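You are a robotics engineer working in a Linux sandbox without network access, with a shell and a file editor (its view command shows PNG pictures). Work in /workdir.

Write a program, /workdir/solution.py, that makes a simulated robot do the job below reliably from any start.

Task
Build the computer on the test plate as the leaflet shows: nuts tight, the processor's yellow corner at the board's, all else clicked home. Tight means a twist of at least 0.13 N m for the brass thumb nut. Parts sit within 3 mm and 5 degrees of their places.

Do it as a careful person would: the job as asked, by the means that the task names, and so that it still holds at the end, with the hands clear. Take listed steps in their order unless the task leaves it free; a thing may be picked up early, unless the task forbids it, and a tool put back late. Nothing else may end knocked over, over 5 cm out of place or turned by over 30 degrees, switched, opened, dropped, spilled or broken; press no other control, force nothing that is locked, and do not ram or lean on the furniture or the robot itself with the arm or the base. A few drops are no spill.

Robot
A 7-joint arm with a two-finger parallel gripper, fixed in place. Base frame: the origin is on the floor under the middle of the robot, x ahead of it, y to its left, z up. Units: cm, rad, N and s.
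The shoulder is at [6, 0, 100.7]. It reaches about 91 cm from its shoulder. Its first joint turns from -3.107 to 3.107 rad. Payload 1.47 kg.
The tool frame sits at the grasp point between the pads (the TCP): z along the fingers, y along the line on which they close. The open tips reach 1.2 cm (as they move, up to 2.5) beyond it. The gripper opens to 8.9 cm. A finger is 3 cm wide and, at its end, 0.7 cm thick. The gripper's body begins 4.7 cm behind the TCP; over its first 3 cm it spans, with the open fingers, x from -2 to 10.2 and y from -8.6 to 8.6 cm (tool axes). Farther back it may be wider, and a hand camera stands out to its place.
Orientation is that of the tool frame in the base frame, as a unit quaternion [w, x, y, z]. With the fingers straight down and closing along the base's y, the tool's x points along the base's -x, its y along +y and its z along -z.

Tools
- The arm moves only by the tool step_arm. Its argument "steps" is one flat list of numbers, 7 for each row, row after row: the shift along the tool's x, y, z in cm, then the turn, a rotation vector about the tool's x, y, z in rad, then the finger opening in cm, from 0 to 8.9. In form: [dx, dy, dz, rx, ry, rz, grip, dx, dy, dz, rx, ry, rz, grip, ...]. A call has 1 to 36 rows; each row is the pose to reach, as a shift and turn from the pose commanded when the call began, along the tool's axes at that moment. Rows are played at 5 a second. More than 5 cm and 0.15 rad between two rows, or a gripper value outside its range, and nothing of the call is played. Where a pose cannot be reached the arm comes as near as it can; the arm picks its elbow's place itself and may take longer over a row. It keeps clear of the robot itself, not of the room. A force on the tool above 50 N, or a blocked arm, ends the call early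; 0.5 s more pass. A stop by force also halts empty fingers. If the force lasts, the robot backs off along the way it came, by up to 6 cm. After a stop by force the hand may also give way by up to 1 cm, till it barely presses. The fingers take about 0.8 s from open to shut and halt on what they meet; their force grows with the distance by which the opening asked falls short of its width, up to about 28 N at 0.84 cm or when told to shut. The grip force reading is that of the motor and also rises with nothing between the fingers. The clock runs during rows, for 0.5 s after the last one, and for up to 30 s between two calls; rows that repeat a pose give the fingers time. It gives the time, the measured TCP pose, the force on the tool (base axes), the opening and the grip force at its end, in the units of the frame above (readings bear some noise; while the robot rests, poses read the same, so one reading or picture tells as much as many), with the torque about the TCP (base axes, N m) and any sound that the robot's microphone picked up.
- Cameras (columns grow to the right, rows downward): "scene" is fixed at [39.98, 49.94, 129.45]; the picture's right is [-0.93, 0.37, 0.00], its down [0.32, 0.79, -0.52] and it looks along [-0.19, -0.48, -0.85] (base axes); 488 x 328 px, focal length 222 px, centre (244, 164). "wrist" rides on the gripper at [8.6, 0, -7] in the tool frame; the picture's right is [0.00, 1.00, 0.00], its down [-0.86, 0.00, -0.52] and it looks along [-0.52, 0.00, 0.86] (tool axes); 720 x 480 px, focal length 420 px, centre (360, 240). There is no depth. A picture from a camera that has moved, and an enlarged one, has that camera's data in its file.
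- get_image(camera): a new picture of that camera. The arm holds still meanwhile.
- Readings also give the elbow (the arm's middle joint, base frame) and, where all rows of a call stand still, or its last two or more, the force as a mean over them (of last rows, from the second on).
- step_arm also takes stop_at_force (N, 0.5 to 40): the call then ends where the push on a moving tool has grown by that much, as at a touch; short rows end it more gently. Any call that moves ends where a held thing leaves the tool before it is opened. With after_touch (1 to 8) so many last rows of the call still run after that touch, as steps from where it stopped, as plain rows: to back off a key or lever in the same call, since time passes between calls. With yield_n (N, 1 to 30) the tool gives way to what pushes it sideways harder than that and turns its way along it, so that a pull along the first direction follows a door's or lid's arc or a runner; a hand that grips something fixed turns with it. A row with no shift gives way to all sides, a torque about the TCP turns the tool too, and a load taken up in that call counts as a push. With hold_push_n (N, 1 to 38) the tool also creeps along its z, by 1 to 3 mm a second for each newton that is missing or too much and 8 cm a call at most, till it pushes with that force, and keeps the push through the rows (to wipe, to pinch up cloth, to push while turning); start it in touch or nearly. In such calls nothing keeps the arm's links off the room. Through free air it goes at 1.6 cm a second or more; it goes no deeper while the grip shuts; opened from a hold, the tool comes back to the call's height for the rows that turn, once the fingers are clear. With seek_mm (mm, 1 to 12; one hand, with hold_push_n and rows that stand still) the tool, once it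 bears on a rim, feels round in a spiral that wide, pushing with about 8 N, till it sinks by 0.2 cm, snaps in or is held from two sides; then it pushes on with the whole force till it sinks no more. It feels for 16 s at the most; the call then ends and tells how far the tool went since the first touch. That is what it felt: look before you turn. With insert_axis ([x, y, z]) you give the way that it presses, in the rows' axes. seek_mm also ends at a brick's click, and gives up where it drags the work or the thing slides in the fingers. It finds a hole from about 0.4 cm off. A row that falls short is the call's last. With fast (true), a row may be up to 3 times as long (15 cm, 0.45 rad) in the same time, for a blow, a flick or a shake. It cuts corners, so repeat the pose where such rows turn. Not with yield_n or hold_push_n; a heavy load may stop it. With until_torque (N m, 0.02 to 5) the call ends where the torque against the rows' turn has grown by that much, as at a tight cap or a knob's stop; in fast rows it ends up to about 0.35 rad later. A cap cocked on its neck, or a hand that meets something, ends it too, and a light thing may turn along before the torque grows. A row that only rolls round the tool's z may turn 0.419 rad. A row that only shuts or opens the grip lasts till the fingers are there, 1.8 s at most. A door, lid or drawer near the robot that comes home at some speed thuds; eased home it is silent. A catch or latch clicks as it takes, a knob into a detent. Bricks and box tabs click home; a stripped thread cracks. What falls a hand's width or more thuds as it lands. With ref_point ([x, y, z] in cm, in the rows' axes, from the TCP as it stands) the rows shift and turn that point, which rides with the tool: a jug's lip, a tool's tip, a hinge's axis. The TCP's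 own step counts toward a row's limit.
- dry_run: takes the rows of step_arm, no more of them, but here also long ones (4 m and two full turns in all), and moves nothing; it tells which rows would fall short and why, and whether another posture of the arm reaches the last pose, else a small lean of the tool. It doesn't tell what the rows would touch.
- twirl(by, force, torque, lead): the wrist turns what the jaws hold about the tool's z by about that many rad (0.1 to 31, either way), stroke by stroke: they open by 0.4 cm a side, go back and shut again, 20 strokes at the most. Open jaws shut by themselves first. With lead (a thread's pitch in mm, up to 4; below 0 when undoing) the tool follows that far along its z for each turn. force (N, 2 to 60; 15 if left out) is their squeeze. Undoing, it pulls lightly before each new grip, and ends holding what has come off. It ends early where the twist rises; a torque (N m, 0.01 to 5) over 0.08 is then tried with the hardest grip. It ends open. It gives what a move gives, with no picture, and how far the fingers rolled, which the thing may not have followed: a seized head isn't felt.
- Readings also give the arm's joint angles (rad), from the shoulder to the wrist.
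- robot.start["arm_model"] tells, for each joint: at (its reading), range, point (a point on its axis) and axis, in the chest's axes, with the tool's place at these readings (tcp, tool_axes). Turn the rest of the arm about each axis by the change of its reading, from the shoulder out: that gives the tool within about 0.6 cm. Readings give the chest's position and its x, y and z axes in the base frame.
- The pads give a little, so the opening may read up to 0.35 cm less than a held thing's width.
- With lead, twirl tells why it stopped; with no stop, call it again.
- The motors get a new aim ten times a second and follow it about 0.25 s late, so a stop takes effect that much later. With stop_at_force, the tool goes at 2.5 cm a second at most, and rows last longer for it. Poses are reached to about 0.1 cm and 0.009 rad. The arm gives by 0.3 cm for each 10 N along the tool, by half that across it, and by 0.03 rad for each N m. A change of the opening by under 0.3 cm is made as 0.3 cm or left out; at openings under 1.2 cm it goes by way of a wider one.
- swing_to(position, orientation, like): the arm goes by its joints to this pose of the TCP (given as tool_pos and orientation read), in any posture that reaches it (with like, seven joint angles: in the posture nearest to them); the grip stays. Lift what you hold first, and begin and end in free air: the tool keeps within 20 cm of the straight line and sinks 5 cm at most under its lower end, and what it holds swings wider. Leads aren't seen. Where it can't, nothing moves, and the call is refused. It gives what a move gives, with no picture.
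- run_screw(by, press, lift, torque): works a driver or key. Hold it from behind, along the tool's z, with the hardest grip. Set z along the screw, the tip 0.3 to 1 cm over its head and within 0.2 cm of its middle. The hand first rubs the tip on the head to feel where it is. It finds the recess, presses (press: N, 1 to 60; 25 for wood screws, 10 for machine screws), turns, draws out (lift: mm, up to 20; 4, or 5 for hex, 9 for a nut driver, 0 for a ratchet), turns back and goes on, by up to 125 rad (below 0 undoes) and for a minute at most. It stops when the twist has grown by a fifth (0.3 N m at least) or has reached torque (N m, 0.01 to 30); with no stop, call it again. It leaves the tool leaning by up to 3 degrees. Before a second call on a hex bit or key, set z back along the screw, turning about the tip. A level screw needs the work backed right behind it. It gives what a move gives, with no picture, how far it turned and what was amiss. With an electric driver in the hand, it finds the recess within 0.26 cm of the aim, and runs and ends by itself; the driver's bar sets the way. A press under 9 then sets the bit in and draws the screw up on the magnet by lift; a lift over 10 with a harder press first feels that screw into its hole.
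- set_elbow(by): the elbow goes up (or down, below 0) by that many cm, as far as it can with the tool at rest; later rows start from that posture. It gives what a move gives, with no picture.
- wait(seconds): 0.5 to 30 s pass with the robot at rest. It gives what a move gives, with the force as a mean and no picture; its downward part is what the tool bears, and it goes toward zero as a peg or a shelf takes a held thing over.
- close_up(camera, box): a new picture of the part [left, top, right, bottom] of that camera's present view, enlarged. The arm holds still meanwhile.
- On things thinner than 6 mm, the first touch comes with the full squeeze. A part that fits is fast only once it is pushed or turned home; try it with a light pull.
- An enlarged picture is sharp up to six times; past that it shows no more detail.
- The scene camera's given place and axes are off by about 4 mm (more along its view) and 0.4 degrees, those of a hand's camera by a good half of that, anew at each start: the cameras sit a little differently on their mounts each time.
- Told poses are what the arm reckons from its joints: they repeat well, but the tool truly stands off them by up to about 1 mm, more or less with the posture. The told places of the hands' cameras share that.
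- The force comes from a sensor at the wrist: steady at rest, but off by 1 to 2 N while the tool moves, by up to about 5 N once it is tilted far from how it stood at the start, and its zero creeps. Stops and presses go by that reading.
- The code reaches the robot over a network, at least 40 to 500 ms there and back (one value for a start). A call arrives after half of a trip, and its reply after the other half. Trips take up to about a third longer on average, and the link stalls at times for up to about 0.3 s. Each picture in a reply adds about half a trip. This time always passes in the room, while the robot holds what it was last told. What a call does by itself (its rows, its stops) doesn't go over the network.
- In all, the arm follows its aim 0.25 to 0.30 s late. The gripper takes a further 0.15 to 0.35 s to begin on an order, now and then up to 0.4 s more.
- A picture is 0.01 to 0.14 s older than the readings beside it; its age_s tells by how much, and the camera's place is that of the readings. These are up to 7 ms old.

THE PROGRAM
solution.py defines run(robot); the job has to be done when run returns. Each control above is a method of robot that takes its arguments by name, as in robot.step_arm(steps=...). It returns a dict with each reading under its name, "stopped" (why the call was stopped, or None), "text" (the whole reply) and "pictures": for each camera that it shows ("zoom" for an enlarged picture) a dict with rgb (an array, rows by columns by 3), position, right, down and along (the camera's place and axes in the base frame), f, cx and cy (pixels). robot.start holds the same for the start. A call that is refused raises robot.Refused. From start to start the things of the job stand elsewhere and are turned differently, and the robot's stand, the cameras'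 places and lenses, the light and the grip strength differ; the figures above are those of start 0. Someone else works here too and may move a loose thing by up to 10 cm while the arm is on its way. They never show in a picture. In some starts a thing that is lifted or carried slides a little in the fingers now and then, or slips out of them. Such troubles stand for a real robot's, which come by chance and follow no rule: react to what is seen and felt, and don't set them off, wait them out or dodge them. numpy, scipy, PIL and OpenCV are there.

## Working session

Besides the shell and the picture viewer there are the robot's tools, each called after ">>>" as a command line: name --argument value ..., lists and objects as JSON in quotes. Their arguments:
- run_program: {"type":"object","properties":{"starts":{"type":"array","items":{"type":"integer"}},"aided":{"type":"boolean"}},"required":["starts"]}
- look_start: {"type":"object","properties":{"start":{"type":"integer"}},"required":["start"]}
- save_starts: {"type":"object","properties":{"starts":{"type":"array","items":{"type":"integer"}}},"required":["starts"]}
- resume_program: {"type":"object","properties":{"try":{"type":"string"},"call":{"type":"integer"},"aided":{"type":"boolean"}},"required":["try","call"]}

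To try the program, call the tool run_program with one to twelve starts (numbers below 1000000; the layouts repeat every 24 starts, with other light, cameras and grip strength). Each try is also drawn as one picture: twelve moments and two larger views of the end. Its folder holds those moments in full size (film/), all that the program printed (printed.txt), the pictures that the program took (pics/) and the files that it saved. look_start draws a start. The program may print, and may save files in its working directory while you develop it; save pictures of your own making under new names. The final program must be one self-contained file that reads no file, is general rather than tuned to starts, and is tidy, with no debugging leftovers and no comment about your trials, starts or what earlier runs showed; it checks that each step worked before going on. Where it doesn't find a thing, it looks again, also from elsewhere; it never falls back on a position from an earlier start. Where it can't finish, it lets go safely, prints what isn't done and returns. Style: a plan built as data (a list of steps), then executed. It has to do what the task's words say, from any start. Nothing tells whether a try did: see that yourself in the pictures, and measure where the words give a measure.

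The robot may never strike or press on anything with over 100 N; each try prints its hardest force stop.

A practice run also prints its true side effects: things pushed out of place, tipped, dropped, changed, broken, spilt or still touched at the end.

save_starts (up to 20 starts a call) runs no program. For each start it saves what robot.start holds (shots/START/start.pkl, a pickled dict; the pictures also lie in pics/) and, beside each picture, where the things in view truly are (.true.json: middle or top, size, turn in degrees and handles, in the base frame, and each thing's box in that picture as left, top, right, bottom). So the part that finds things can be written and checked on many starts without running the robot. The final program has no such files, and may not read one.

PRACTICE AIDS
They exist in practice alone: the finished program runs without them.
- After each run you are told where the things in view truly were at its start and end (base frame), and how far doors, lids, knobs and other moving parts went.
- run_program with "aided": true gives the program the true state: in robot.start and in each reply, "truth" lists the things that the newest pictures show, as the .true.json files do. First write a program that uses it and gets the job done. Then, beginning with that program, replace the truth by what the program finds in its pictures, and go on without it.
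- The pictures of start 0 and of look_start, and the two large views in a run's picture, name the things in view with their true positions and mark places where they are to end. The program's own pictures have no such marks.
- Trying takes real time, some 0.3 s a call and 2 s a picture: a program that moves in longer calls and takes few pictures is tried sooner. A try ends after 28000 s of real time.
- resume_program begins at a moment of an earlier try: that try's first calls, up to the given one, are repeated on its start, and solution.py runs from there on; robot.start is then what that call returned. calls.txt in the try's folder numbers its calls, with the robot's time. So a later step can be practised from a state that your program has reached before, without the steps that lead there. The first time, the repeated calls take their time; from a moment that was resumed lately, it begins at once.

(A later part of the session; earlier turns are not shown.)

```bash
cd /workdir/dev; cat src/30*
```

```text
# ------------------------------------------------------------------ the hand

PAD = 1.45  # half the width of a finger
CAMERA = pose((8.53, 0, -7.03), np.array([[0, 1, 0], [-0.8558, 0, -0.5173], [-0.5173, 0, 0.8558]]).T)


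def tip_reach(gap):
    """How far beyond the TCP the fingertips are at this opening."""
    return np.interp(gap, [0, 1.2, 2, 3, 4, 5.5, 7, 8.9], [2.42, 2.51, 2.51, 2.47, 2.38, 2.18, 1.83, 1.19])


def finger_blocks(gap, opened=None):
    """The blocks that the fingers fill, or sweep between two openings, in the tool's frame."""
    tip, outer = tip_reach(gap), (opened or gap) / 2
    sections = [(PAD, 0.73, 0, 1.85), (PAD, 1.3, 1.85, 3.9), (1.1, 2.2, 3.9, 5.5), (1.1, 3.6, 5.5, 7.2)]
    return [((-half, side * gap / 2, tip - end), (half, side * (outer + thickness), tip - start))
            for half, thickness, start, end in sections for side in (-1, 1)]


# ------------------------------------------------------------------ vision

# How firmly a pose is known before a fit: cm along, then rad about, three axes.
LYING = (2, 2, 0.02, 0.002, 0.002, 0.3)
LEANING = (2, 2, 0.4, 0.15, 0.15, 0.3)
FREE_HEIGHT = (2, 2, 3, 0.002, 0.002, 0.3)


class View:
    """One wrist picture. All views share the error of the camera's mount."""

    def __init__(self, picture, tcp, gap, mount):
        axes = Rotation.from_matrix(np.transpose([picture["right"], picture["down"], picture["along"]])).as_matrix()
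        self.tool = pose(tcp, axes @ CAMERA[:3, :3].T)
        self.told, self.mount = self.tool @ CAMERA, mount
        self.f, self.middle = picture["f"], np.array([picture["cx"], picture["cy"]]) - 0.5
        self.rgb, self.layers = picture["rgb"], {}
        self.smooth = np.float16(cv2.GaussianBlur(self.rgb.astype(np.float32), (0, 0), 0.7))
        self.clear = np.pad(np.ones(np.subtract(self.rgb.shape[:2], 8), np.uint8), 4)
        for block in finger_blocks(gap):
            outline = cv2.convexHull(self.project(place(self.tool, corners(*block)))[0].astype(np.int32))
            cv2.fillConvexPoly(self.clear, outline, 0)
            cv2.polylines(self.clear, [outline], True, 0, 8)

    @property
    def camera(self):
        return self.told @ self.mount

    def project(self, points):
        local = place(inverse(self.camera), points)
        depth = np.maximum(local[..., 2], 0.5)
        return self.f * local[..., :2] / depth[..., None] + self.middle, depth

    def on_level(self, pixel, level):
        camera = self.camera
        ray = camera[:3, :3] @ np.r_[(pixel - self.middle) / self.f, 1]
        return camera[:3, 3] + ray * (level - camera[2, 3]) / min(ray[2], -0.05)

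    def index(self, pixels):
        """Row and column of the nearest pixels; the picture's border is never clear."""
        rounded = np.clip(np.rint(pixels), 0, np.subtract(self.clear.shape[::-1], 1)).astype(int)
        return rounded[..., 1], rounded[..., 0]

    def shows(self, thing):
        return self.clear[self.index(self.project(place(thing.pose, thing.shape.outline))[0])].any()

    def channels(self, blur):
        """The channels that cues refer to, blurred by about so many pixels."""
        blur = 0.7 * 2 ** max(0, round(np.log2(blur / 0.7)))
        if blur not in self.layers:
            red, green, blue = cv2.split(cv2.GaussianBlur(self.rgb.astype(np.float32), (0, 0), blur))
            total = red + green + blue + 30
            hues = [2 * (red - green) / total, 2 * (2 * green - red - blue) / total,
                    1.5 * (red + green - 2 * blue) / total]
            self.layers[blur] = np.float16(cv2.merge([0.45 * np.log(total), *hues, -np.hypot(hues[1], hues[2])]))
        return self.layers[blur]

    def outline(self, shape, frame, others=None, limit=None):
        """The shape's outline from here: points, pixels, inward normals in the picture, cues."""
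        eye = self.camera[:3, 3]
        edges = shape.edges
        sight = place(inverse(frame), eye) - edges[:, :3]
        keep = ((edges[:, 6:9] * sight).sum(1) > 0) != ((edges[:, 9:12] * sight).sum(1) > 0)
        edges, sight = edges[keep], sight[keep]
        if limit and len(edges) > limit:
            chosen = np.linspace(0, len(edges) - 1, limit).astype(int)
            edges, sight = edges[chosen], sight[chosen]
        across = unit(np.cross(edges[:, 3:6], sight))
        across *= np.sign((across * edges[:, 12:15]).sum(1, keepdims=True))
        points = place(frame, edges[:, :3] + edges[:, 20:] * (edges[:, 12:15] - across))
        pixels = self.project(points)[0]
        along = unit(self.project(points + 0.01 * edges[:, 3:6] @ frame[:3, :3].T)[0] - pixels)
        normals = along[:, ::-1] * (1, -1)
        inner = self.project(points + 0.01 * across @ frame[:3, :3].T)[0] - pixels
        normals *= np.sign((inner * normals).sum(1, keepdims=True))
        seen = np.ones(len(points), bool)
        if others is not None:
            seen = (self.clear[self.index(pixels)] > 0) & ~hidden(points, eye, shape.cores, frame)
            for other in others:
                seen[seen] = ~hidden(points[seen], eye, other.shape.hulls, other.pose)
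        return points[seen], pixels[seen], normals[seen], edges[seen, 15:20]

    def match(self, thing, others, reach):
        """Looks for each outline point's edge within reach: first by its cue, then finely by colour."""
        points, pixels, normals, cues = self.outline(thing.shape, thing.pose, others)
        if len(points) == 0:
            return points, pixels, normals, np.zeros(0)
        span = max(3, int(reach * self.f / np.median(self.project(points)[1])))
        steps = np.arange(-span - 4, span + 5)
        probes = [(pixels + aside * normals[:, ::-1] * (1, -1))[:, None] + steps[:, None] * normals[:, None]
                  for aside in (-1.5, 0, 1.5)]
        cue_slopes, colour_slopes = (np.gradient(np.mean([sampled(layer, probe) for probe in probes], axis=0), axis=1)
                                     for layer in (self.channels(0.7), self.smooth))
        slopes = np.einsum("nsc,nc->ns", cue_slopes, cues)
        best = 4 + (slopes * np.exp(-0.5 * (steps / span) ** 2))[:, 4:-4].argmax(axis=1)
        each = np.arange(len(best))
        found = (slopes[each, best] > 0.018) & (abs(steps[best]) < span)
        around = colour_slopes[each[:, None], best[:, None] + np.arange(-3, 4)]
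        slopes = np.einsum("nsc,nc->ns", around, around[:, 2:5].sum(axis=1))
        top = 1 + slopes[:, 1:-1].argmax(axis=1)
        before, peak, after = (slopes[each, top + k] for k in (-1, 0, 1))
        share = np.clip(0.5 * (before - after) / np.minimum(before - 2 * peak + after, -1e-9), -0.5, 0.5)
        return points, pixels, normals, np.where(found, steps[best] + top - 3 + share, np.nan)

    def blobs(self, mark, level):
        """Points at this height where the picture has a patch of about the mark's colour and size."""
        scale = self.f / (self.camera[2, 3] - level)
        shrink = max(1.0, mark.width * scale / 8)
        layer = np.float32(self.channels(0.7)) @ np.float32(mark.cue)
        layer = cv2.resize(np.where(self.clear, layer, np.percentile(layer, 25)), None, fx=1 / shrink, fy=1 / shrink,
                           interpolation=cv2.INTER_AREA)
        width = mark.width * scale / shrink
        contrast = cv2.GaussianBlur(layer, (0, 0), width / 6) - cv2.GaussianBlur(layer, (0, 0), width * 1.2)
        found = []
        for threshold in (0.4, 0.2, 0.1):
            patches = (contrast > threshold) & (layer > mark.least)
            _, _, stats, centres = cv2.connectedComponentsWithStats(patches.astype(np.uint8))
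            for area, centre in zip(stats[1:, 4] * (shrink / scale) ** 2, (centres[1:] + 0.5) * shrink - 0.5):
                point = self.on_level(centre, level)
                if (0.3 < area / mark.area < 2.5 and self.clear[self.index(centre)]
                        and all(np.linalg.norm(point - other) > mark.width / 3 for other in found)):
                    found.append(point)
        return found


def sampled(layer, pixels):
    """The layer's values between its pixels."""
    pixels = np.clip(pixels, 0, np.subtract(layer.shape[1::-1], 1.001))
    (x, y), (right, down) = np.moveaxis(pixels.astype(int), -1, 0), np.moveaxis(pixels % 1, -1, 0)[..., None]
    return ((layer[y, x] * (1 - right) + layer[y, x + 1] * right) * (1 - down)
            + (layer[y + 1, x] * (1 - right) + layer[y + 1, x + 1] * right) * down)


def hidden(points, eye, blocks, frame):
    """Which points these blocks, given by their limits in a frame, hide from the eye."""
    back = inverse(frame)
    local = place(back, points)[:, None, None]
    ray = place(back, eye) - local
    crossings = (np.array(blocks) - local) / np.where(abs(ray) < 1e-9, 1e-9, ray)
    enter, leave = crossings.min(axis=2).max(axis=2), crossings.max(axis=2).min(axis=2)
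    return ((leave > np.maximum(enter, 0.002)) & (enter < 1)).any(axis=1)


def search(shape, frame, views, span, swing, step):
    """Slides and turns a pose about the vertical to where its outline has the most contrast.

    Gives the score, from -1 to 1, and the pose."""
    pivot = place(frame, shape.mark.centre)
    line = np.arange(-round(span / step), round(span / step) + 1) * step
    shifts = np.array([(x, y, 0) for x in line for y in line])
    if shape.symmetry > 1 and abs(frame[2, 2]) > 0.9:
        swing = 0 if shape.symmetry == ROUND else min(swing, np.pi / shape.symmetry)
    best = (-1.0, frame)
    for yaw in swing * (2 * spaced(2 * swing * shape.radius, step) - 1):
        trial = turned(frame, Z * yaw, pivot)
        total, count, most = 0, 0, 1
        for view in views:
            _, pixels, normals, cues = view.outline(shape, trial, limit=160)
            middle, depth = view.project(pivot)
            probe = max(1.5, 0.8 * step * view.f / depth)
            layer = view.channels(probe / 2.5)
            moved = pixels + (view.project(pivot + shifts)[0] - middle)[:, None]
            inner, outer = view.index(moved + probe * normals), view.index(moved - probe * normals)
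            seen = view.clear[inner] & view.clear[outer]
            contrast = np.einsum("snc,nc->sn", np.float32(layer[inner]) - layer[outer], cues)
            total = total + (np.clip(contrast / 0.25, -1, 1) * seen).sum(axis=1)
            count, most = count + seen.sum(axis=1), max(most, len(pixels))
        scores = total / np.maximum(count, 0.6 * most)
        if scores.max() > best[0]:
            best = (scores.max(), pose(shifts[scores.argmax()]) @ trial)
    return best


def fit(things, views, doubts, reach, others=(), axes=np.eye(3), calibrate=False):
    """Refines the things' poses, and if asked the camera's mount, on the edges in the views.

    Gives for each thing the share of its outline in sight that lies on an edge."""
    size = 6 * len(things) + 6
    frame = np.kron(np.eye(2), axes)
    prior = np.zeros((size, size))
    for k, doubt in enumerate(doubts):
        prior[6 * k:6 * k + 6, 6 * k:6 * k + 6] = frame @ np.diag(np.power(doubt, -2.0)) @ frame.T
    prior[-6:, -6:] = np.diag((np.array([0.2, 0.2, 0.4, 0.004, 0.004, 0.004]) * (calibrate or 1e-5)) ** -2.0)
    moved = np.zeros(size)
    for reach in reach * np.array([1, 0.7, 0.5, 0.3, 0.2, 0.1]):
        rows, errors, weights, scales, shares = [], [], [], [], []
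        for k, thing in enumerate(things):
            near = [other for other in {*things, *others} - {thing}
                    if np.linalg.norm(other.centre - thing.centre) < other.shape.radius + thing.shape.radius + 3]
            fitting, in_sight = 0, 0
            for view in views:
                points, pixels, normals, offsets = view.match(thing, near, reach)
                in_sight += len(points)
                good = np.isfinite(offsets)
                points, pixels, normals, offsets = points[good], pixels[good], normals[good], offsets[good]
                camera, pixel_size = view.camera, view.project(points)[1] / view.f
                fitting += (abs(offsets) < np.maximum(1.2, 0.06 / pixel_size)).sum()
                local = np.c_[normals, -(normals * (pixels - view.middle)).sum(axis=1) / view.f]
                slope = local @ camera[:3, :3].T
                row = np.zeros((len(points), size))
                row[:, 6 * k:6 * k + 6] = np.c_[slope, np.cross(points - thing.centre, slope)]
                row[:, -6:] = -np.c_[local, np.cross(place(inverse(camera), points), local)]
                noise = np.maximum(0.025, 0.6 * pixel_size)
                rows.append(row)
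                errors.append(offsets * pixel_size)
                weights.append(min(1, 20 / max(len(points), 1)) / noise ** 2)
                scales.append(np.maximum(noise * 1.3, reach / 2))
            shares.append(fitting / max(in_sight, 12))
        rows, errors, weights, scales = map(np.concatenate, (rows, errors, weights, scales))
        step = np.zeros(size)
        for _ in range(4):
            robust = weights / (1 + ((errors - rows @ step) / scales) ** 2) ** 2
            step = np.linalg.solve(rows.T @ (rows * robust[:, None]) + prior, rows.T @ (errors * robust) - prior @ moved)
        moved += step
        frames = [pose(change[:3]) @ turned(thing.pose, change[3:], thing.centre)
                  for thing, change in zip(things, step.reshape(-1, 6))]
        for thing, frame in zip(things, frames):
            thing.pose = frame
        if calibrate:
            views[0].mount[:] = views[0].mount @ pose(step[-6:-3]) @ spin(step[-3:])
    return shares


def coarse_step(shape):
    return np.clip(shape.radius / 14, 0.2, 1.0)


def track(thing, views, span, swing, doubt=LYING, others=()):
    """Finds a thing near where it is thought to be. Gives how well it fits there, up to 1."""
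    step = coarse_step(thing.shape)
    frame = search(thing.shape, thing.pose, views, span, swing, step)[1]
    score, thing.pose = search(thing.shape, frame, views, step, 1.5 * step / thing.shape.radius, step / 2.5)
    share = fit([thing], views, [doubt], max(step / 2, 0.2), others)[0]
    return (score + share) / 2


def detect(shape, views, levels, others=(), doubt=LYING):
    """All places where the views may show this shape, best first, as (quality, thing).

    levels(point) are the heights of what a thing there might lie on; levels() is a typical one."""
    step, guesses = coarse_step(shape), []
    for view, up in product(views, shape.rests):
        rest = shape.resting(up)
        mark = place(rest, shape.mark.centre)
        for blob in view.blobs(shape.mark, levels()[0] + mark[2]):
            for level in levels(blob):
                point = view.on_level(view.project(blob)[0], level + mark[2])
                guesses.append(search(shape, pose(point - mark) @ rest, [view], 4 * step, np.pi, step))
    found, tried = [], []
    for score, frame in sorted(guesses, key=lambda guess: -guess[0]):
        if score < 0.2 or len(tried) == 16:
            break
        if any(apart(frame, twin)[0] < 0.6 and apart(frame, twin)[1] < 0.4 for twin in tried):
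            continue
        thing = Thing("", shape, frame)
        showing = [view for view in views if view.shows(thing)]
        found.append((track(thing, showing, 2 * step, 0.1, doubt, others), thing))
        tried.append(thing.pose)
    distinct = []
    for quality, thing in sorted(found, key=lambda hit: -hit[0]):
        if all(np.linalg.norm(thing.centre - other.centre) > shape.mark.width for _, other in distinct):
            distinct.append((quality, thing))
    return distinct
```

```bash
cd /workdir/dev; cat src/40* src/50*
```

```text
# ------------------------------------------------------------------ the arm

SHOULDER = np.array([6, 0, 100.7])
UPPER_ARM, FOREARM, REACH = 29.77, 35.96, 64.8
WRIST, CRANK = 24.68, 7.6             # from the TCP back along the tool's axis, and from there aside to the wrist
GIVE_ALONG, GIVE_ACROSS = 0.03, 0.015  # cm for each newton


class Trouble(Exception):
    """Something did not go as planned."""


def hand(heading, tilt=0.0):
    """The fingers down and the camera toward the heading; then the fingers tilted that way."""
    return at(yaw=heading) @ spin(-Y * tilt) @ spin(X * np.pi)


def bearing(points):
    offsets = np.asarray(points) - SHOULDER
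    return np.arctan2(offsets[..., 1], offsets[..., 0])


def stretch(tools):
    """How far the arm has to stretch for these tool poses."""
    axes = tools[..., :3, 2]
    wrists = tools[..., :3, 3] - WRIST * axes - SHOULDER
    along = (wrists * axes).sum(axis=-1)
    return np.hypot(np.linalg.norm(wrists - along[..., None] * axes, axis=-1) - CRANK, along)


def to_polar(tools):
    """Radius, bearing, height, lean (two components) and roll of tool poses, seen from the shoulder."""
    x, z, position = tools[..., :3, 0], tools[..., :3, 2], tools[..., :3, 3]
    turn = bearing(position)
    level_x = x + x[..., 2:] / (1 - z[..., 2:] + 1e-9) * (z - Z)
    lean, toward = np.arccos(np.clip(-z[..., 2], -1, 1)), np.arctan2(z[..., 1], z[..., 0]) - turn
    return np.stack([np.linalg.norm((position - SHOULDER)[..., :2], axis=-1), turn, position[..., 2],
                     lean * np.sin(toward), -lean * np.cos(toward),
                     wrap(np.arctan2(level_x[..., 1], level_x[..., 0]) - turn)], axis=-1)


def from_polar(rows):
    radius, turn, height, lean_x, lean_y, roll = np.transpose(rows)
    tools = np.tile(np.eye(4), (len(rows), 1, 1))
    turns = [np.outer(turn, Z), np.outer(lean_x, X) + np.outer(lean_y, Y), np.outer(roll, Z), X * np.pi]
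    first, second, third, last = (Rotation.from_rotvec(vectors).as_matrix() for vectors in turns)
    tools[:, :3, :3] = first @ second @ third @ last
    tools[:, :3, 3] = np.c_[SHOULDER[0] + radius * np.cos(turn), radius * np.sin(turn), height]
    return tools


def strain(tools):
    """How awkward these tool poses are for the arm; infinite where it cannot take them."""
    lean_x, lean_y, roll = np.moveaxis(to_polar(tools), -1, 0)[3:]
    lean, reach = np.hypot(lean_x, lean_y), stretch(tools)
    cost = (0.15 * np.maximum(reach - 61, 0) ** 2 + 0.1 * np.maximum(26 - reach, 0) ** 2
            + 0.1 * roll ** 2 + 4 * lean ** 2 + 10 * lean_x ** 2)
    return np.where((19 < reach) & (reach < REACH) & (lean < 1.05) & (abs(roll) < 2.8 - 0.6 * lean), cost, np.inf)


def posture(tool):
    """Joint angles close to those that reach a tool pose with the elbow straight over the arm."""
    _, turn, _, _, lean_y, roll = to_polar(tool)
    x, y, z = tool[:3, 3] - WRIST * tool[:3, 2] - SHOULDER
    out, up = np.hypot(x, y) - CRANK * np.cos(lean_y), z + CRANK * np.sin(lean_y)
    bend = np.arccos(min(1, (out ** 2 + up ** 2 - UPPER_ARM ** 2 - FOREARM ** 2) / (2 * UPPER_ARM * FOREARM)))
    shoulder = np.arctan2(out, up) - np.arctan2(FOREARM * np.sin(bend), UPPER_ARM + FOREARM * np.cos(bend)) - 0.18
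    elbow, heading = bend + 0.39, np.arctan2(y, x)
    return [heading, shoulder, 0, elbow, 0, np.pi - shoulder - elbow + lean_y, heading - turn - roll]


def pulled_in(tool):
    """The tool pose, moved toward the shoulder until it is in easy reach."""
    while stretch(tool) > REACH - 0.7:
        tool = pose(0.3 * unit((SHOULDER - tool[:3, 3]) * (1, 1, 0))) @ tool
    return tool


class Arm:
    """The robot's controls, in terms of tool poses."""

    def __init__(self, robot):
        self.robot, self.snaps = robot, 0
        self.read(robot.start, np.eye(4))
        self.grip = min(self.gap, 8.9)

    def read(self, reply, aim):
        """Takes the readings, and the pose commanded as far as they bear it out."""
        self.pose = pose(reply["tool_pos"], Rotation.from_quat(np.roll(reply["orientation"], -1)).as_matrix())
        self.gap, self.joints, self.stopped = reply["finger_gap"], reply["joint angles"], reply.get("stopped")
        self.force = np.array(reply.get("mean force", reply["ft_force"]))
        self.torque = np.array(reply["wrist_torque"])
        self.snaps += sum(line.count("snap") + line.count("click")
                          for line in reply.get("text", "").splitlines() if line.startswith("heard"))
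        distance, angle = apart(aim, self.pose)
        self.aim = aim if distance < 0.15 and angle < 0.012 and not self.stopped else self.pose

    @property
    def askew(self):
        """Whether the elbow or the wrist has drifted out of the arm's upright plane."""
        return abs(self.joints[2]) > 0.6 or abs(self.joints[4]) > 1

    @property
    def polar(self):
        row = to_polar(self.aim)
        row[5] = wrap(row[5] + self.joints[6]) - self.joints[6]
        return row

    def play(self, tools, **options):
        """Goes through these tool poses, one a row, unless something stops the arm."""
        for first in range(0, len(tools), 30):
            rows = tools[first:first + 30]
            steps = [np.r_[shift[:3, 3], turn_of(shift), self.grip] for shift in inverse(self.aim) @ rows]
            self.read(self.robot.step_arm(steps=np.ravel(steps).tolist(), **options), rows[-1])
            if not self.stopped and apart(self.pose, rows[-1])[0] > 1.5:
                self.stopped = "it fell short"
            if self.stopped:
                return

    def must_arrive(self):
        if self.stopped:
            raise Trouble(f"the arm was stopped on its way: {self.stopped}")

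    def follow(self, path, pace):
        """Moves along rows of polar coordinates, at so many cm a row, easing in and out."""
        tools = from_polar(path)
        lengths = [max(distance / pace, angle / min(0.13, pace / 25))
                   for distance, angle in map(apart, tools[:-1], tools[1:])]
        progress = np.cumsum([0, *lengths])
        if progress[-1] > 0.01:
            speeds = np.ones(int(progress[-1]) + 3)
            speeds[[0, -1]], speeds[[1, -2]] = 0.3, 0.7
            marks = np.cumsum(speeds) / speeds.sum() * progress[-1]
            self.play(from_polar(np.transpose([np.interp(marks, progress, column) for column in path.T])))
            self.must_arrive()

    def swing(self, tool):
        """Goes to a pose by the joints, which brings the elbow back over the arm; tells whether it could."""
        try:
            self.read(self.robot.swing_to(
                position=tool[:3, 3].tolist(), like=posture(tool),
                orientation=np.roll(Rotation.from_matrix(tool[:3, :3]).as_quat(), 1).tolist()), tool)
        except self.robot.Refused as refusal:
            trace('REFUSED', refusal)
            return False
        self.must_arrive()
        return True

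    def line(self, goal, pace):
        """Poses on the straight way to a pose near by."""
        distance, angle = apart(self.aim, goal)
        start, turn = self.aim, turn_of(goal @ inverse(self.aim))
        return [pose(share * (goal - start)[:3, 3]) @ turned(start, share * turn, start[:3, 3])
                for share in [*spaced(max(distance / pace, angle / 0.08), 1)[1:], 1]]

    def glide(self, goal, pace=1.0):
        self.play(self.line(goal, pace))
        self.must_arrive()

    def probe(self, shift, force, pace=0.15):
        """Moves by this shift at the most; tells whether a push of this force stopped it."""
        self.play(self.line(pose(shift) @ self.aim, pace), stop_at_force=force)
        return bool(self.stopped)

    def rest(self, rows=2, **options):
        self.play([self.aim] * rows, **options)

        if opening != self.grip:
            self.grip = opening
            self.rest()

# ------------------------------------------------------------------ planning

MAP_ORIGIN, MAP_CELLS, MAP_SCALE = np.array([-10, -100]), (2000, 1300), 10
TILTS = np.radians([0, 4, 8, 12, 16, 20, 25, 30, 35, 40, 45, 50, 55, -5, -10, -20, -30, -35, -40])
POLAR_SCALE, SWING = (1, 55, 1, 20, 20, 12), 10  # cm for each polar unit; the length from which the arm swings
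HANDLING = 5  # the cost of putting a part down once more to grasp it anew

# The tool's pose in the part's frame, the part's width there, the opening to come with,
# how far down the part the fingers reach, and a cost.
Grasp = namedtuple("Grasp", "frame width opened depth cost")
# A grasp, the part's poses before and after, whether that is its goal, and how far it can be turned there.
Move = namedtuple("Move", "grasp source target final stroke")


def cells(points):
    """Columns and rows of these points in the maps of the bench."""
    return np.clip(np.rint((points[..., :2] - MAP_ORIGIN) * MAP_SCALE), 0, np.subtract(MAP_CELLS[::-1], 1)).astype(np.int32)


def read_map(layer, points):
    index = cells(np.asarray(points))
    return layer[index[..., 1], index[..., 0]]


def widened(layer, margin):
    size = 2 * round(margin * MAP_SCALE) + 1
    return cv2.dilate(layer, cv2.getStructuringElement(cv2.MORPH_ELLIPSE, (size, size)))


def skin(low, high, spacing):
    """A grid of points over the faces of a block."""
    shares = np.array(list(product(*(spaced(length, spacing) for length in np.subtract(high, low)))))
    return low + shares[(shares % 1 == 0).any(axis=1)] * np.subtract(high, low)


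@lru_cache(None)
def hand_points(gap, opened):
    """Points on the fingertips, and on the rest of the hand, in the tool's frame."""
    blocks = finger_blocks(gap, opened)
    body = [((-2, -8.6, -7.7), (2, 8.6, -4.7)), ((2, -5, -10), (10.2, 5, -4.7)), ((-4.5, -4.5, -20), (4.5, 4.5, -9))]
    return (np.vstack([skin(*block, 0.3 if k < 2 else 0.7) for k, block in enumerate(blocks[:4])]),
            np.vstack([skin(*block, 1.3 if k < 6 else 3) for k, block in enumerate(blocks[4:] + body)]))


def lowest_point(tool, gap):
    """The middle of the fingertips' lowest edge or face, from the TCP, in the base's axes."""
    side = -np.sign(tool[2, 0]) * min(1, abs(tool[2, 0]) / 0.15)
    point = tool[:3, :3] @ (PAD * side, 0, tip_reach(gap))
    return point - Z * PAD * abs(tool[2, 0]) * (1 - abs(side))


class Terrain:
    """How high things stand on the bench: those of the job, and whatever else is there."""

    def __init__(self, things, level, clutter):
        known = np.full(MAP_CELLS, level, np.float32)
        solids = [place(thing.pose, solid) for thing in things for solid in thing.shape.solids]
        for solid in sorted(solids, key=lambda points: points[:, 2].max()):
            cv2.fillConvexPoly(known, cv2.convexHull(cells(solid)), float(solid[:, 2].max()))
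        self.fine, self.fat, self.clutter = widened(known, 0.1), widened(known, 0.6), level + clutter
        self.level, self.cruise = level, np.maximum(np.maximum(self.fat, level + 2), widened(self.clutter, 0.6))
        self.wide = cv2.dilate(self.cruise, np.ones((4 * MAP_SCALE, 4 * MAP_SCALE), np.uint8))

    @staticmethod
    def clearance(layer, tools, points):
        moved = points @ tools[:, :3, :3].transpose(0, 2, 1) + tools[:, None, :3, 3]
        return (moved[..., 2] - read_map(layer, moved)).min(axis=1)

    def cost(self, tools, gap, opened):
        """How awkward and how cramped these poses are, as ends of a move straight down."""
        cost = np.maximum(strain(tools), strain(pose(2 * Z) @ tools))
        usable = np.isfinite(cost)
        tips, body = hand_points(gap, opened)
        tools = tools[usable]
        tight, roomy, body_room = (self.clearance(layer, tools, points) for layer, points in
                                   [(self.fine, tips), (self.fat, tips), (self.fat, body)])
        unknown = np.minimum(self.clearance(self.clutter, tools, tips), self.clearance(self.clutter, tools, body) - 1.5)
        cost[usable] += np.where((tight < -0.03) | (body_room < 0.2), np.inf,
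                                 20 * np.clip(0.1 - roomy, 0, 0.1) + 2 * np.maximum(1.5 - body_room, 0) ** 2
                                 + 5 * np.maximum(-0.03 - unknown, 0))
        return cost

    def best(self, tools, gap, preference=0):
        """The least costly of these tool poses."""
        cost = self.cost(np.array(tools), gap, gap) + preference
        if not np.isfinite(cost.min()):
            raise Trouble("there is no way to bring the hand there")
        return tools[cost.argmin()]

    def route(self, start, goal, points, least, swung):
        """A way between two polar poses for these points of the hand: up and in, across, out and down."""
        options = []
        for height, radius, upright in product((0, 7, 8.5, 10, 12, 15, 19, 24, 30), (np.inf, 66, 58, 50, 42), (1, 0.4, 0)):
            def leaving(end):
                top = max(end[2], self.level + max(height, least))
                return [end, np.r_[end[:2], end[2] + upright * (top - end[2]), end[3:]],
                        np.r_[min(end[0], radius), end[1], top, 0 if swung else end[3], end[4:]]]

            stations = np.array(leaving(start) + leaving(goal)[::-1])
            options.append((stations, np.linalg.norm(np.diff(stations, axis=0) * POLAR_SCALE, axis=1)))
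        best = (np.inf, None)
        for stations, lengths in sorted(options, key=lambda option: option[1].sum()):
            if lengths.sum() >= best[0]:
                break
            legs = [a + spaced(length + 0.01, 1.5)[:, None] * (b - a) for a, b, length in zip(stations, stations[1:], lengths)]
            way, cost = [np.vstack(legs[:2]), legs[2], np.vstack(legs[3:])], lengths.sum()
            for rows, layer in zip(way, (self.cruise, self.wide if swung else self.cruise, self.cruise)):
                tools = from_polar(rows)
                cost += (3 * (np.maximum(2.5 - self.clearance(layer, tools, points), 0) ** 2).sum()
                         + 100 * np.maximum(stretch(tools) - REACH + 0.2, 0).sum() + 20 * np.isinf(strain(tools)).sum())
            best = min(best, (cost, way), key=lambda option: option[0])
        return best[1]


@lru_cache(None)
def grasps_of(shape):
    """Every way to pinch one of the shape's holds from above, with the fingers tilted or not."""
    pad = np.array([(x, 0, -z) for x in np.linspace(-PAD, PAD, 30) for z in np.linspace(0, 2, 21)])
    cores, grasps = np.array(shape.cores), []
    for hold, up, side, tilt, lift in product(shape.holds, shape.rests, (1, -1), TILTS, (0, 0.15, 0.4)):
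        closing, block = side * np.eye(3)[hold.axis], corners(hold.low, hold.high)
        top, width = (block @ up).max(), np.ptp(block @ closing)
        depth = min(np.ptp(block @ up), 2) - lift
        if closing @ up or depth < 0.25 or (lift > 0.2 and depth < 0.7):
            continue
        forward = np.cross(up, closing)
        frame = pose(axes=np.array([forward, closing, -up]).T) @ spin(Y * tilt)
        points = place(frame, pad + Z * tip_reach(width))
        lowest = (points @ up).min()
        contact = points[points @ up <= lowest + depth].mean(axis=0)
        for shift in hold.shifts:
            offset = block.mean(axis=0) + shift * forward - contact
            grasp = pose(offset + up * (top - depth - lowest - offset @ up)) @ frame
            opened = max(width + 1, 1.8)
            fingers = place(grasp, hand_points(width + 0.05, opened)[0])[:, None, None]
            if not (np.sign(fingers - cores).sum(axis=2) == 0).all(axis=-1).any():
                grasps.append(Grasp(grasp, width, opened, depth, hold.cost + 3 * lift / depth + 0.3 * abs(shift)))
    return grasps


def grasp_costs(shape, frames, terrain):
    """The cost of each of the shape's grasps (columns) with the part at each of these poses (rows)."""
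    return np.transpose([terrain.cost(np.array(frames) @ grasp.frame, grasp.width, grasp.opened) + grasp.cost / 2
                         for grasp in grasps_of(shape)])


def strokes(table):
    """From the costs of grasps all round a nut: the cost and the angle of the best clockwise stroke from each."""
    worst = np.maximum.accumulate([np.roll(table, steps, axis=0) for steps in range(ROUND - 3)])
    costs = worst[1:] + 24 / np.arange(1, len(worst))[:, None, None]
    return costs.min(axis=0), (costs.argmin(axis=0) + 1) * 2 * np.pi / ROUND


def plan_move(part, goal, stops, terrain, failed):
    """The first move of the cheapest way to bring a part to its goal, by way of stops if need be.

    Grasps like those that have failed are shunned."""
    frames = np.array([part.shape.variants(frame) for frame in (part.pose, goal, *stops)])
    eased = np.concatenate([frames[:1], pose(0.15 * Z) @ frames[1:]])
    table = grasp_costs(part.shape, eased.reshape(-1, 4, 4), terrain).reshape(*frames.shape[:2], -1)
    grasps = np.array([grasp.frame for grasp in grasps_of(part.shape)])
    table[1] += 6 * (1 - grasps[:, 2, 2] ** 2)
    for grasp in failed:
        table += 0.5 * ((grasps[:, :3, :3] * grasp.frame[:3, :3]).sum(axis=(1, 2)) > 2.99)
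    angles = np.zeros(table.shape)
    if part.shape is NUT:
        table[1], angles[1] = strokes(table[1])
    costs = table.min(axis=1)
    moves = (costs[:, None] + costs).min(axis=2) + HANDLING
    ahead = np.where(np.arange(len(frames)) == 1, 0, np.inf)
    for _ in range(3):
        ahead = np.minimum(ahead, (moves + ahead).min(axis=1))
    there = 1 + (moves[0] + ahead)[1:].argmin()
    if not np.isfinite(moves[0, there] + ahead[there]):
        raise Trouble(f"there is no way to bring the {part.name} to its place")
    choice = (costs[0] + costs[there]).argmin()
    trace('plan', part.name, 'to', there - 1, 'cost', costs[0, choice], costs[there, choice], 'ahead', ahead[there], 'direct', moves[0, 1] - HANDLING)
    source, target = table[[0, there], :, choice].argmin(axis=1)
    return Move(grasps_of(part.shape)[choice], frames[0, source], frames[there, target], there == 1,
                angles[there, target, choice])
```

```bash
cd /workdir/dev; cat src/60*
```

```text
# ------------------------------------------------------------------ the bench

# Camera stations for a look over the whole bench: bearing in degrees, height, tilt of the hand.
SURVEY = ([(turn, 129, 0.71) for turn in (58, 34, 10, -14, -38)] + [(turn, 117, 0.35) for turn in (-30, -7, 16, 39)])
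LOOSE_PARTS = {**{f"{which} nut": NUT for which in ("first", "second", "third", "fourth")},
               "heat sink": SINK, "fan": FAN, "power module": MODULE}
KNOWN = (0.15, 0.15, 0.05, 0.002, 0.002, 0.01)  # doubt about a thing that has been seen from close by
SEEN = 0.42  # the least quality of fit at which a thing counts as seen


class Bench:
    """What is known of the things on the bench, and the moves and looks that rest on it."""

    def __init__(self, arm):
        self.arm, self.things, self.fallen, self.mount = arm, {}, set(), np.eye(4)
        self.level = 74.0  # a bench's usual height, until it has been touched
        self.clutter = np.zeros(MAP_CELLS, np.float32)  # the height of what is not part of the job
        self.ground = np.ones(MAP_CELLS, bool)          # where a small part could lie

    def terrain(self, left_out=None):
        standing = [thing for thing in self.things.values()
                    if thing is not left_out and thing.host is not self.arm and thing.name not in self.fallen]
        return Terrain(standing, self.level, self.clutter)

    def held(self):
        return [thing for thing in self.things.values() if thing.host is self.arm]

    def travel(self, tool, grip=None):
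        """Moves the hand, with what it holds, through free air."""
        arm = self.arm
        tips, body = hand_points(round(arm.gap, 1), round(max(arm.gap, grip or 0), 1))
        load = [place(thing.offset, skin(solid.min(axis=0), solid.max(axis=0), 1.5))
                for thing in self.held() for solid in thing.shape.solids[:4]]
        start, goal, askew, pace = arm.polar, to_polar(tool), arm.askew, 2 if load else 3.5
        swung = askew or np.linalg.norm(((goal - start) * POLAR_SCALE)[[0, 1, 5]]) > SWING
        up, across, down = self.terrain().route(start, goal, np.vstack([tips[::7], body[::2], *load]), 19 * askew, swung)
        arm.grip = arm.grip if grip is None else grip
        if swung:
            arm.follow(up, pace)
            swung = (askew or not arm.askew) and arm.swing(from_polar(across)[-1])
            arm.follow(down if swung else np.vstack([across, down]), pace)
        else:
            arm.follow(np.vstack([up, across, down]), pace)
        arm.rest(1)
        if np.linalg.norm(arm.pose[:3, 3] - tool[:3, 3]) > 1:
            raise Trouble("the arm did not get to where it was sent")

    def view(self):
        arm = self.arm
        return View(arm.robot.get_image(camera="wrist")["pictures"]["wrist"], arm.pose[:3, 3], arm.gap, self.mount)

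    def look_at(self, point, distance=22, roll=0.0):
        """Takes a picture of a point from above, where the shut fingers do not hide it."""
        tools, preference = [], []
        for tilt, extra in product((0.15, 0.35, 0.55, 0.75, 0.9), np.arange(-6, 7) * 0.4):
            frame = hand(bearing(point) + roll + extra, tilt)
            tools.append(pose(point - place(frame @ CAMERA, distance * unit(Z - 0.15 * Y))) @ frame)
            preference.append(3 * extra ** 2 + 25 * (tilt - 0.55) ** 2)
        self.travel(self.terrain().best(tools, 0, preference), grip=0)
        return self.view()

    def survey(self):
        views = []
        for turn, height, tilt in SURVEY:
            frame = hand(np.radians(turn), tilt)
            station = SHOULDER * (1, 1, 0) + place(at(yaw=np.radians(turn)), (42, 0, height))
            self.travel(pose(station - place(frame, CAMERA[:3, 3])) @ frame, grip=0)
            views.append(self.view())
        return views

    def come_over(self, point, height, frames=None):
        """Brings the tips of the shut fingers to this height over a point."""
        frames = frames or [hand(heading, tilt) for heading in np.arange(16) * np.pi / 8 for tilt in TILTS[:11]]
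        tools = [pose(point + 0.3 * Z - lowest_point(frame, 0)) @ frame for frame in frames]
        tool = pose((height - 0.3) * Z) @ (self.terrain().best(tools, 0) if len(tools) > 1 else tools[0])
        self.travel(pulled_in(pose(1.5 * Z) @ tool), grip=0)
        self.arm.glide(tool)

    def feel(self, point, doubt, frames=None):
        """Touches a point from above; gives by how much it lies higher than was thought."""
        self.come_over(point, doubt, frames)
        if not self.arm.probe(-2 * doubt * Z, 2.5, pace=0.12):
            raise Trouble("the fingers touched nothing")
        self.arm.rest()
        error = self.arm.pose[2, 3] + lowest_point(self.arm.pose, 0)[2] - point[2]
        self.arm.glide(pose(Z) @ self.arm.aim)
        trace('feel', error)
        return error

    def explore(self):
        """Finds everything, the bench's height, and how the camera truly sits on the hand."""
        views = self.survey()
        for name, shape in (("parts holder", STOCKED_HOLDER), ("test plate", PLATE), ("motherboard", BOARD)):
            views += self.pick_out({name: shape}, views)
        holder, plate, board = self.things.values()
        for name, (shape, pocket) in POCKETS.items():
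            self.things[name] = Thing(name, shape, holder.pose @ pocket, holder)
        self.map_clutter(views)
        rise = self.feel(place(plate.pose, PLATE.feel), 2) + plate.pose[2, 3] - self.level
        self.level += rise
        for thing, height in ((holder, HOLDER_TOP), (plate, 0), (board, REST_LEVEL)):
            thing.pose = pose(Z * (self.level + height - thing.pose[2, 3])) @ thing.pose
        near = [self.look_at(place(holder.pose, (5, -3, 0)), distance, roll)
                for distance, roll in ((24, -2.4), (30, -1.4), (20, 0), (30, 1.4), (24, 2.4))]
        for reach in (0.6, 0.3):
            fit([holder], near, [LYING], reach, calibrate=True)
        trace('mount', self.mount[:3, 3], turn_of(self.mount) * 1000, 'level', self.level)
        fit([plate, board], views, [LYING, LYING], 0.5)
        holder.shape = HOLDER
        self.pick_out(LOOSE_PARTS, views + near)
        self.map_clutter(views)
        show('survey', views[1], list(self.things.values()))
        show('near', views[6], [])

    def map_clutter(self, views):
        """Whatever hides the bench's own colour, and is no thing of the job, stands in the way."""
        plate, size = self.things["test plate"], MAP_CELLS[::-1]
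        around = place(plate.pose, [(x, y, 0) for x in range(-13, 14) for y in (-12, 12)])
        samples = [(view.channels(1.4)[index], view.clear[index] > 0)
                   for view in views for index in [view.index(view.project(around)[0])]]
        colour = np.median(np.vstack([values[clear] for values, clear in samples]), axis=0)
        square = np.array([(x, y, self.level) for x in (30, 70) for y in (-20, 20)])
        bare, shown, pale, open_to_view = np.zeros((4, *MAP_CELLS), bool)
        for view in views:
            free, layer = np.ones_like(view.clear), np.float32(view.channels(1.4))
            for thing in self.things.values():
                for solid in thing.shape.solids:
                    outline = cv2.convexHull(view.project(place(thing.pose, solid))[0].astype(np.int32))
                    cv2.fillConvexPoly(free, outline, 0)
            free = view.clear * cv2.erode(free, np.ones((9, 9), np.uint8))
            alike = np.linalg.norm((layer - colour)[..., 1:4], axis=2) < 0.45 * np.linalg.norm(colour[1:4])
            warp = cv2.getPerspectiveTransform(np.float32(view.project(square)[0]), np.float32(cells(square)))
            for total, mask in ((bare, free * alike), (shown, view.clear), (open_to_view, free),
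                                (pale, free * (layer[..., 0] > colour[0] + 0.08))):
                total |= cv2.warpPerspective(mask, warp, size, flags=cv2.INTER_NEAREST) > 0
        other = cv2.morphologyEx(np.uint8(open_to_view & ~bare), cv2.MORPH_OPEN, np.ones((8, 8), np.uint8))
        large = cv2.morphologyEx(other | ~shown, cv2.MORPH_OPEN, np.ones((75, 75), np.uint8))
        tall = large & (cv2.blur(np.float32(pale | ~shown), (80, 80)) > 0.4)
        cv2.circle(tall, cells(SHOULDER).tolist(), 62 * MAP_SCALE, 0, -1)
        self.ground = large == 0
        self.clutter = np.maximum(np.float32(3.5) * other, 4 / MAP_SCALE * cv2.distanceTransform(tall, cv2.DIST_L2, 3))
        board = self.things["motherboard"]
        cv2.fillConvexPoly(self.clutter, cv2.convexHull(cells(place(board.pose, corners((-6, -6, 0), (6, 6, 0))))), 2.5)

    def supports(self, point=None):
        """The heights of what a small part might lie on at this point."""
        if point is None:
            return [self.level]
        heights = [self.level] if read_map(self.ground, point) else []
        for name in ("parts holder", "test plate", "motherboard"):
            slab = self.things[name].shape.solids[0]
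            inside = (slab.max(axis=0) - abs(place(inverse(self.things[name].pose), point)))[:2].min()
            if inside > -2:
                heights = (heights if inside < 3 else []) + [place(self.things[name].pose, slab)[:, 2].max()]
        return heights

    def pick_out(self, wanted, views):
        """Finds the wanted things in the views, or in further ones, which it gives."""
        further = []
        for name, shape in wanted.items():
            self.things.pop(name, None)
        for shape in dict.fromkeys(wanted.values()):
            names = [name for name in wanted if wanted[name] is shape]
            for attempt in range(3):
                for quality, thing in self.candidates(shape, views + further)[:len(names) + 2]:
                    if names and quality < SEEN + 0.2:
                        further.append(self.look_at(thing.centre, 22 + shape.radius, 0.5 * attempt))
                        quality = self.refit(thing, further[-1:], 1)
                    trace('candidate', names[:1], quality, thing.pose)
                    if names and quality > SEEN + 0.08:
                        thing.name = names.pop(0)
                        self.things[thing.name] = thing
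                if not names:
                    break
                further += self.survey()
            else:
                raise Trouble(f"the {names[0]} was not found")
        return further

    def candidates(self, shape, views):
        """Where the views may show this shape, apart from the things already known."""
        known = list(self.things.values())
        levels = {PLATE: [0], STOCKED_HOLDER: [0], BOARD: [REST_LEVEL - 0.16]}.get(shape)
        hits = detect(shape, views, self.supports if levels is None else lambda *_: np.add(self.level, levels),
                      known, self.doubt(shape))
        return [(quality, thing) for quality, thing in hits if quality > SEEN - 0.1
                and all(other.shape is not shape or apart(other.pose, thing.pose)[0] > 1.5 for other in known)]

    @staticmethod
    def doubt(shape):
        return LEANING if shape is MODULE else LYING

    def refit(self, thing, views, span, doubt=None):
        others = [other for other in self.things.values() if other is not thing]
        quality = track(thing, views, span, span / max(thing.shape.radius, 4), doubt or self.doubt(thing.shape), others)
        trace('refit', thing.name, quality)
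        show('refit', views[-1], [thing], others)
        return quality

    def confirm(self, thing, view, doubt=KNOWN):
        """Refines a thing's pose if the view shows it about where it was thought to be."""
        before, others = thing.pose, [other for other in self.things.values() if other is not thing]
        share = fit([thing], [view], [doubt], 0.3, others)[0]
        trace('confirm', thing.name, share, (thing.pose - before)[:3, 3])
        show('confirm', view, [thing], others)
        if share < 0.5:
            thing.pose = before
        return share >= 0.5

    def find(self, name):
        """Looks at a thing where it was last seen, and searches for it if it is not there."""
        thing = self.things[name]
        before, middle = thing.pose, place(thing.pose, thing.shape.outline.mean(axis=0))
        rolls = (-0.9, 0.9, 0) if thing.shape is MODULE else (0,)
        if name not in self.fallen:
            if self.refit(thing, [self.look_at(middle, 18 + thing.shape.radius, roll) for roll in rolls], 1.2) > SEEN:
                return thing
        thing.pose = before
        trace('LOST', name)
        self.pick_out({name: thing.shape}, [self.look_at(middle, 36, roll) for roll in (-0.8, 0.8)])
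        self.fallen.discard(name)
        return self.things[name]

    def free_spots(self, near):
        """Two places in easy reach with bare bench around them."""
        terrain = self.terrain()
        free = self.ground & (self.clutter == 0) & (terrain.fat < self.level + 0.05)
        room = cv2.distanceTransform(np.uint8(free), cv2.DIST_L2, 3) / MAP_SCALE
        points = np.array([(x, y, self.level) for x in range(20, 80, 2) for y in range(-60, 60, 2)])
        merit = (np.minimum(read_map(room, points), 7) - 0.12 * abs(np.linalg.norm(points[:, :2], axis=1) - 52)
                 - 0.03 * np.linalg.norm(points - near, axis=1) - 100 * (read_map(room, points) < 3.6))
        first = points[merit.argmax()]
        merit[np.linalg.norm(points - first, axis=1) < 10] -= 100
        return [spot for spot in (first, points[merit.argmax()]) if read_map(room, spot) >= 3.6]
```

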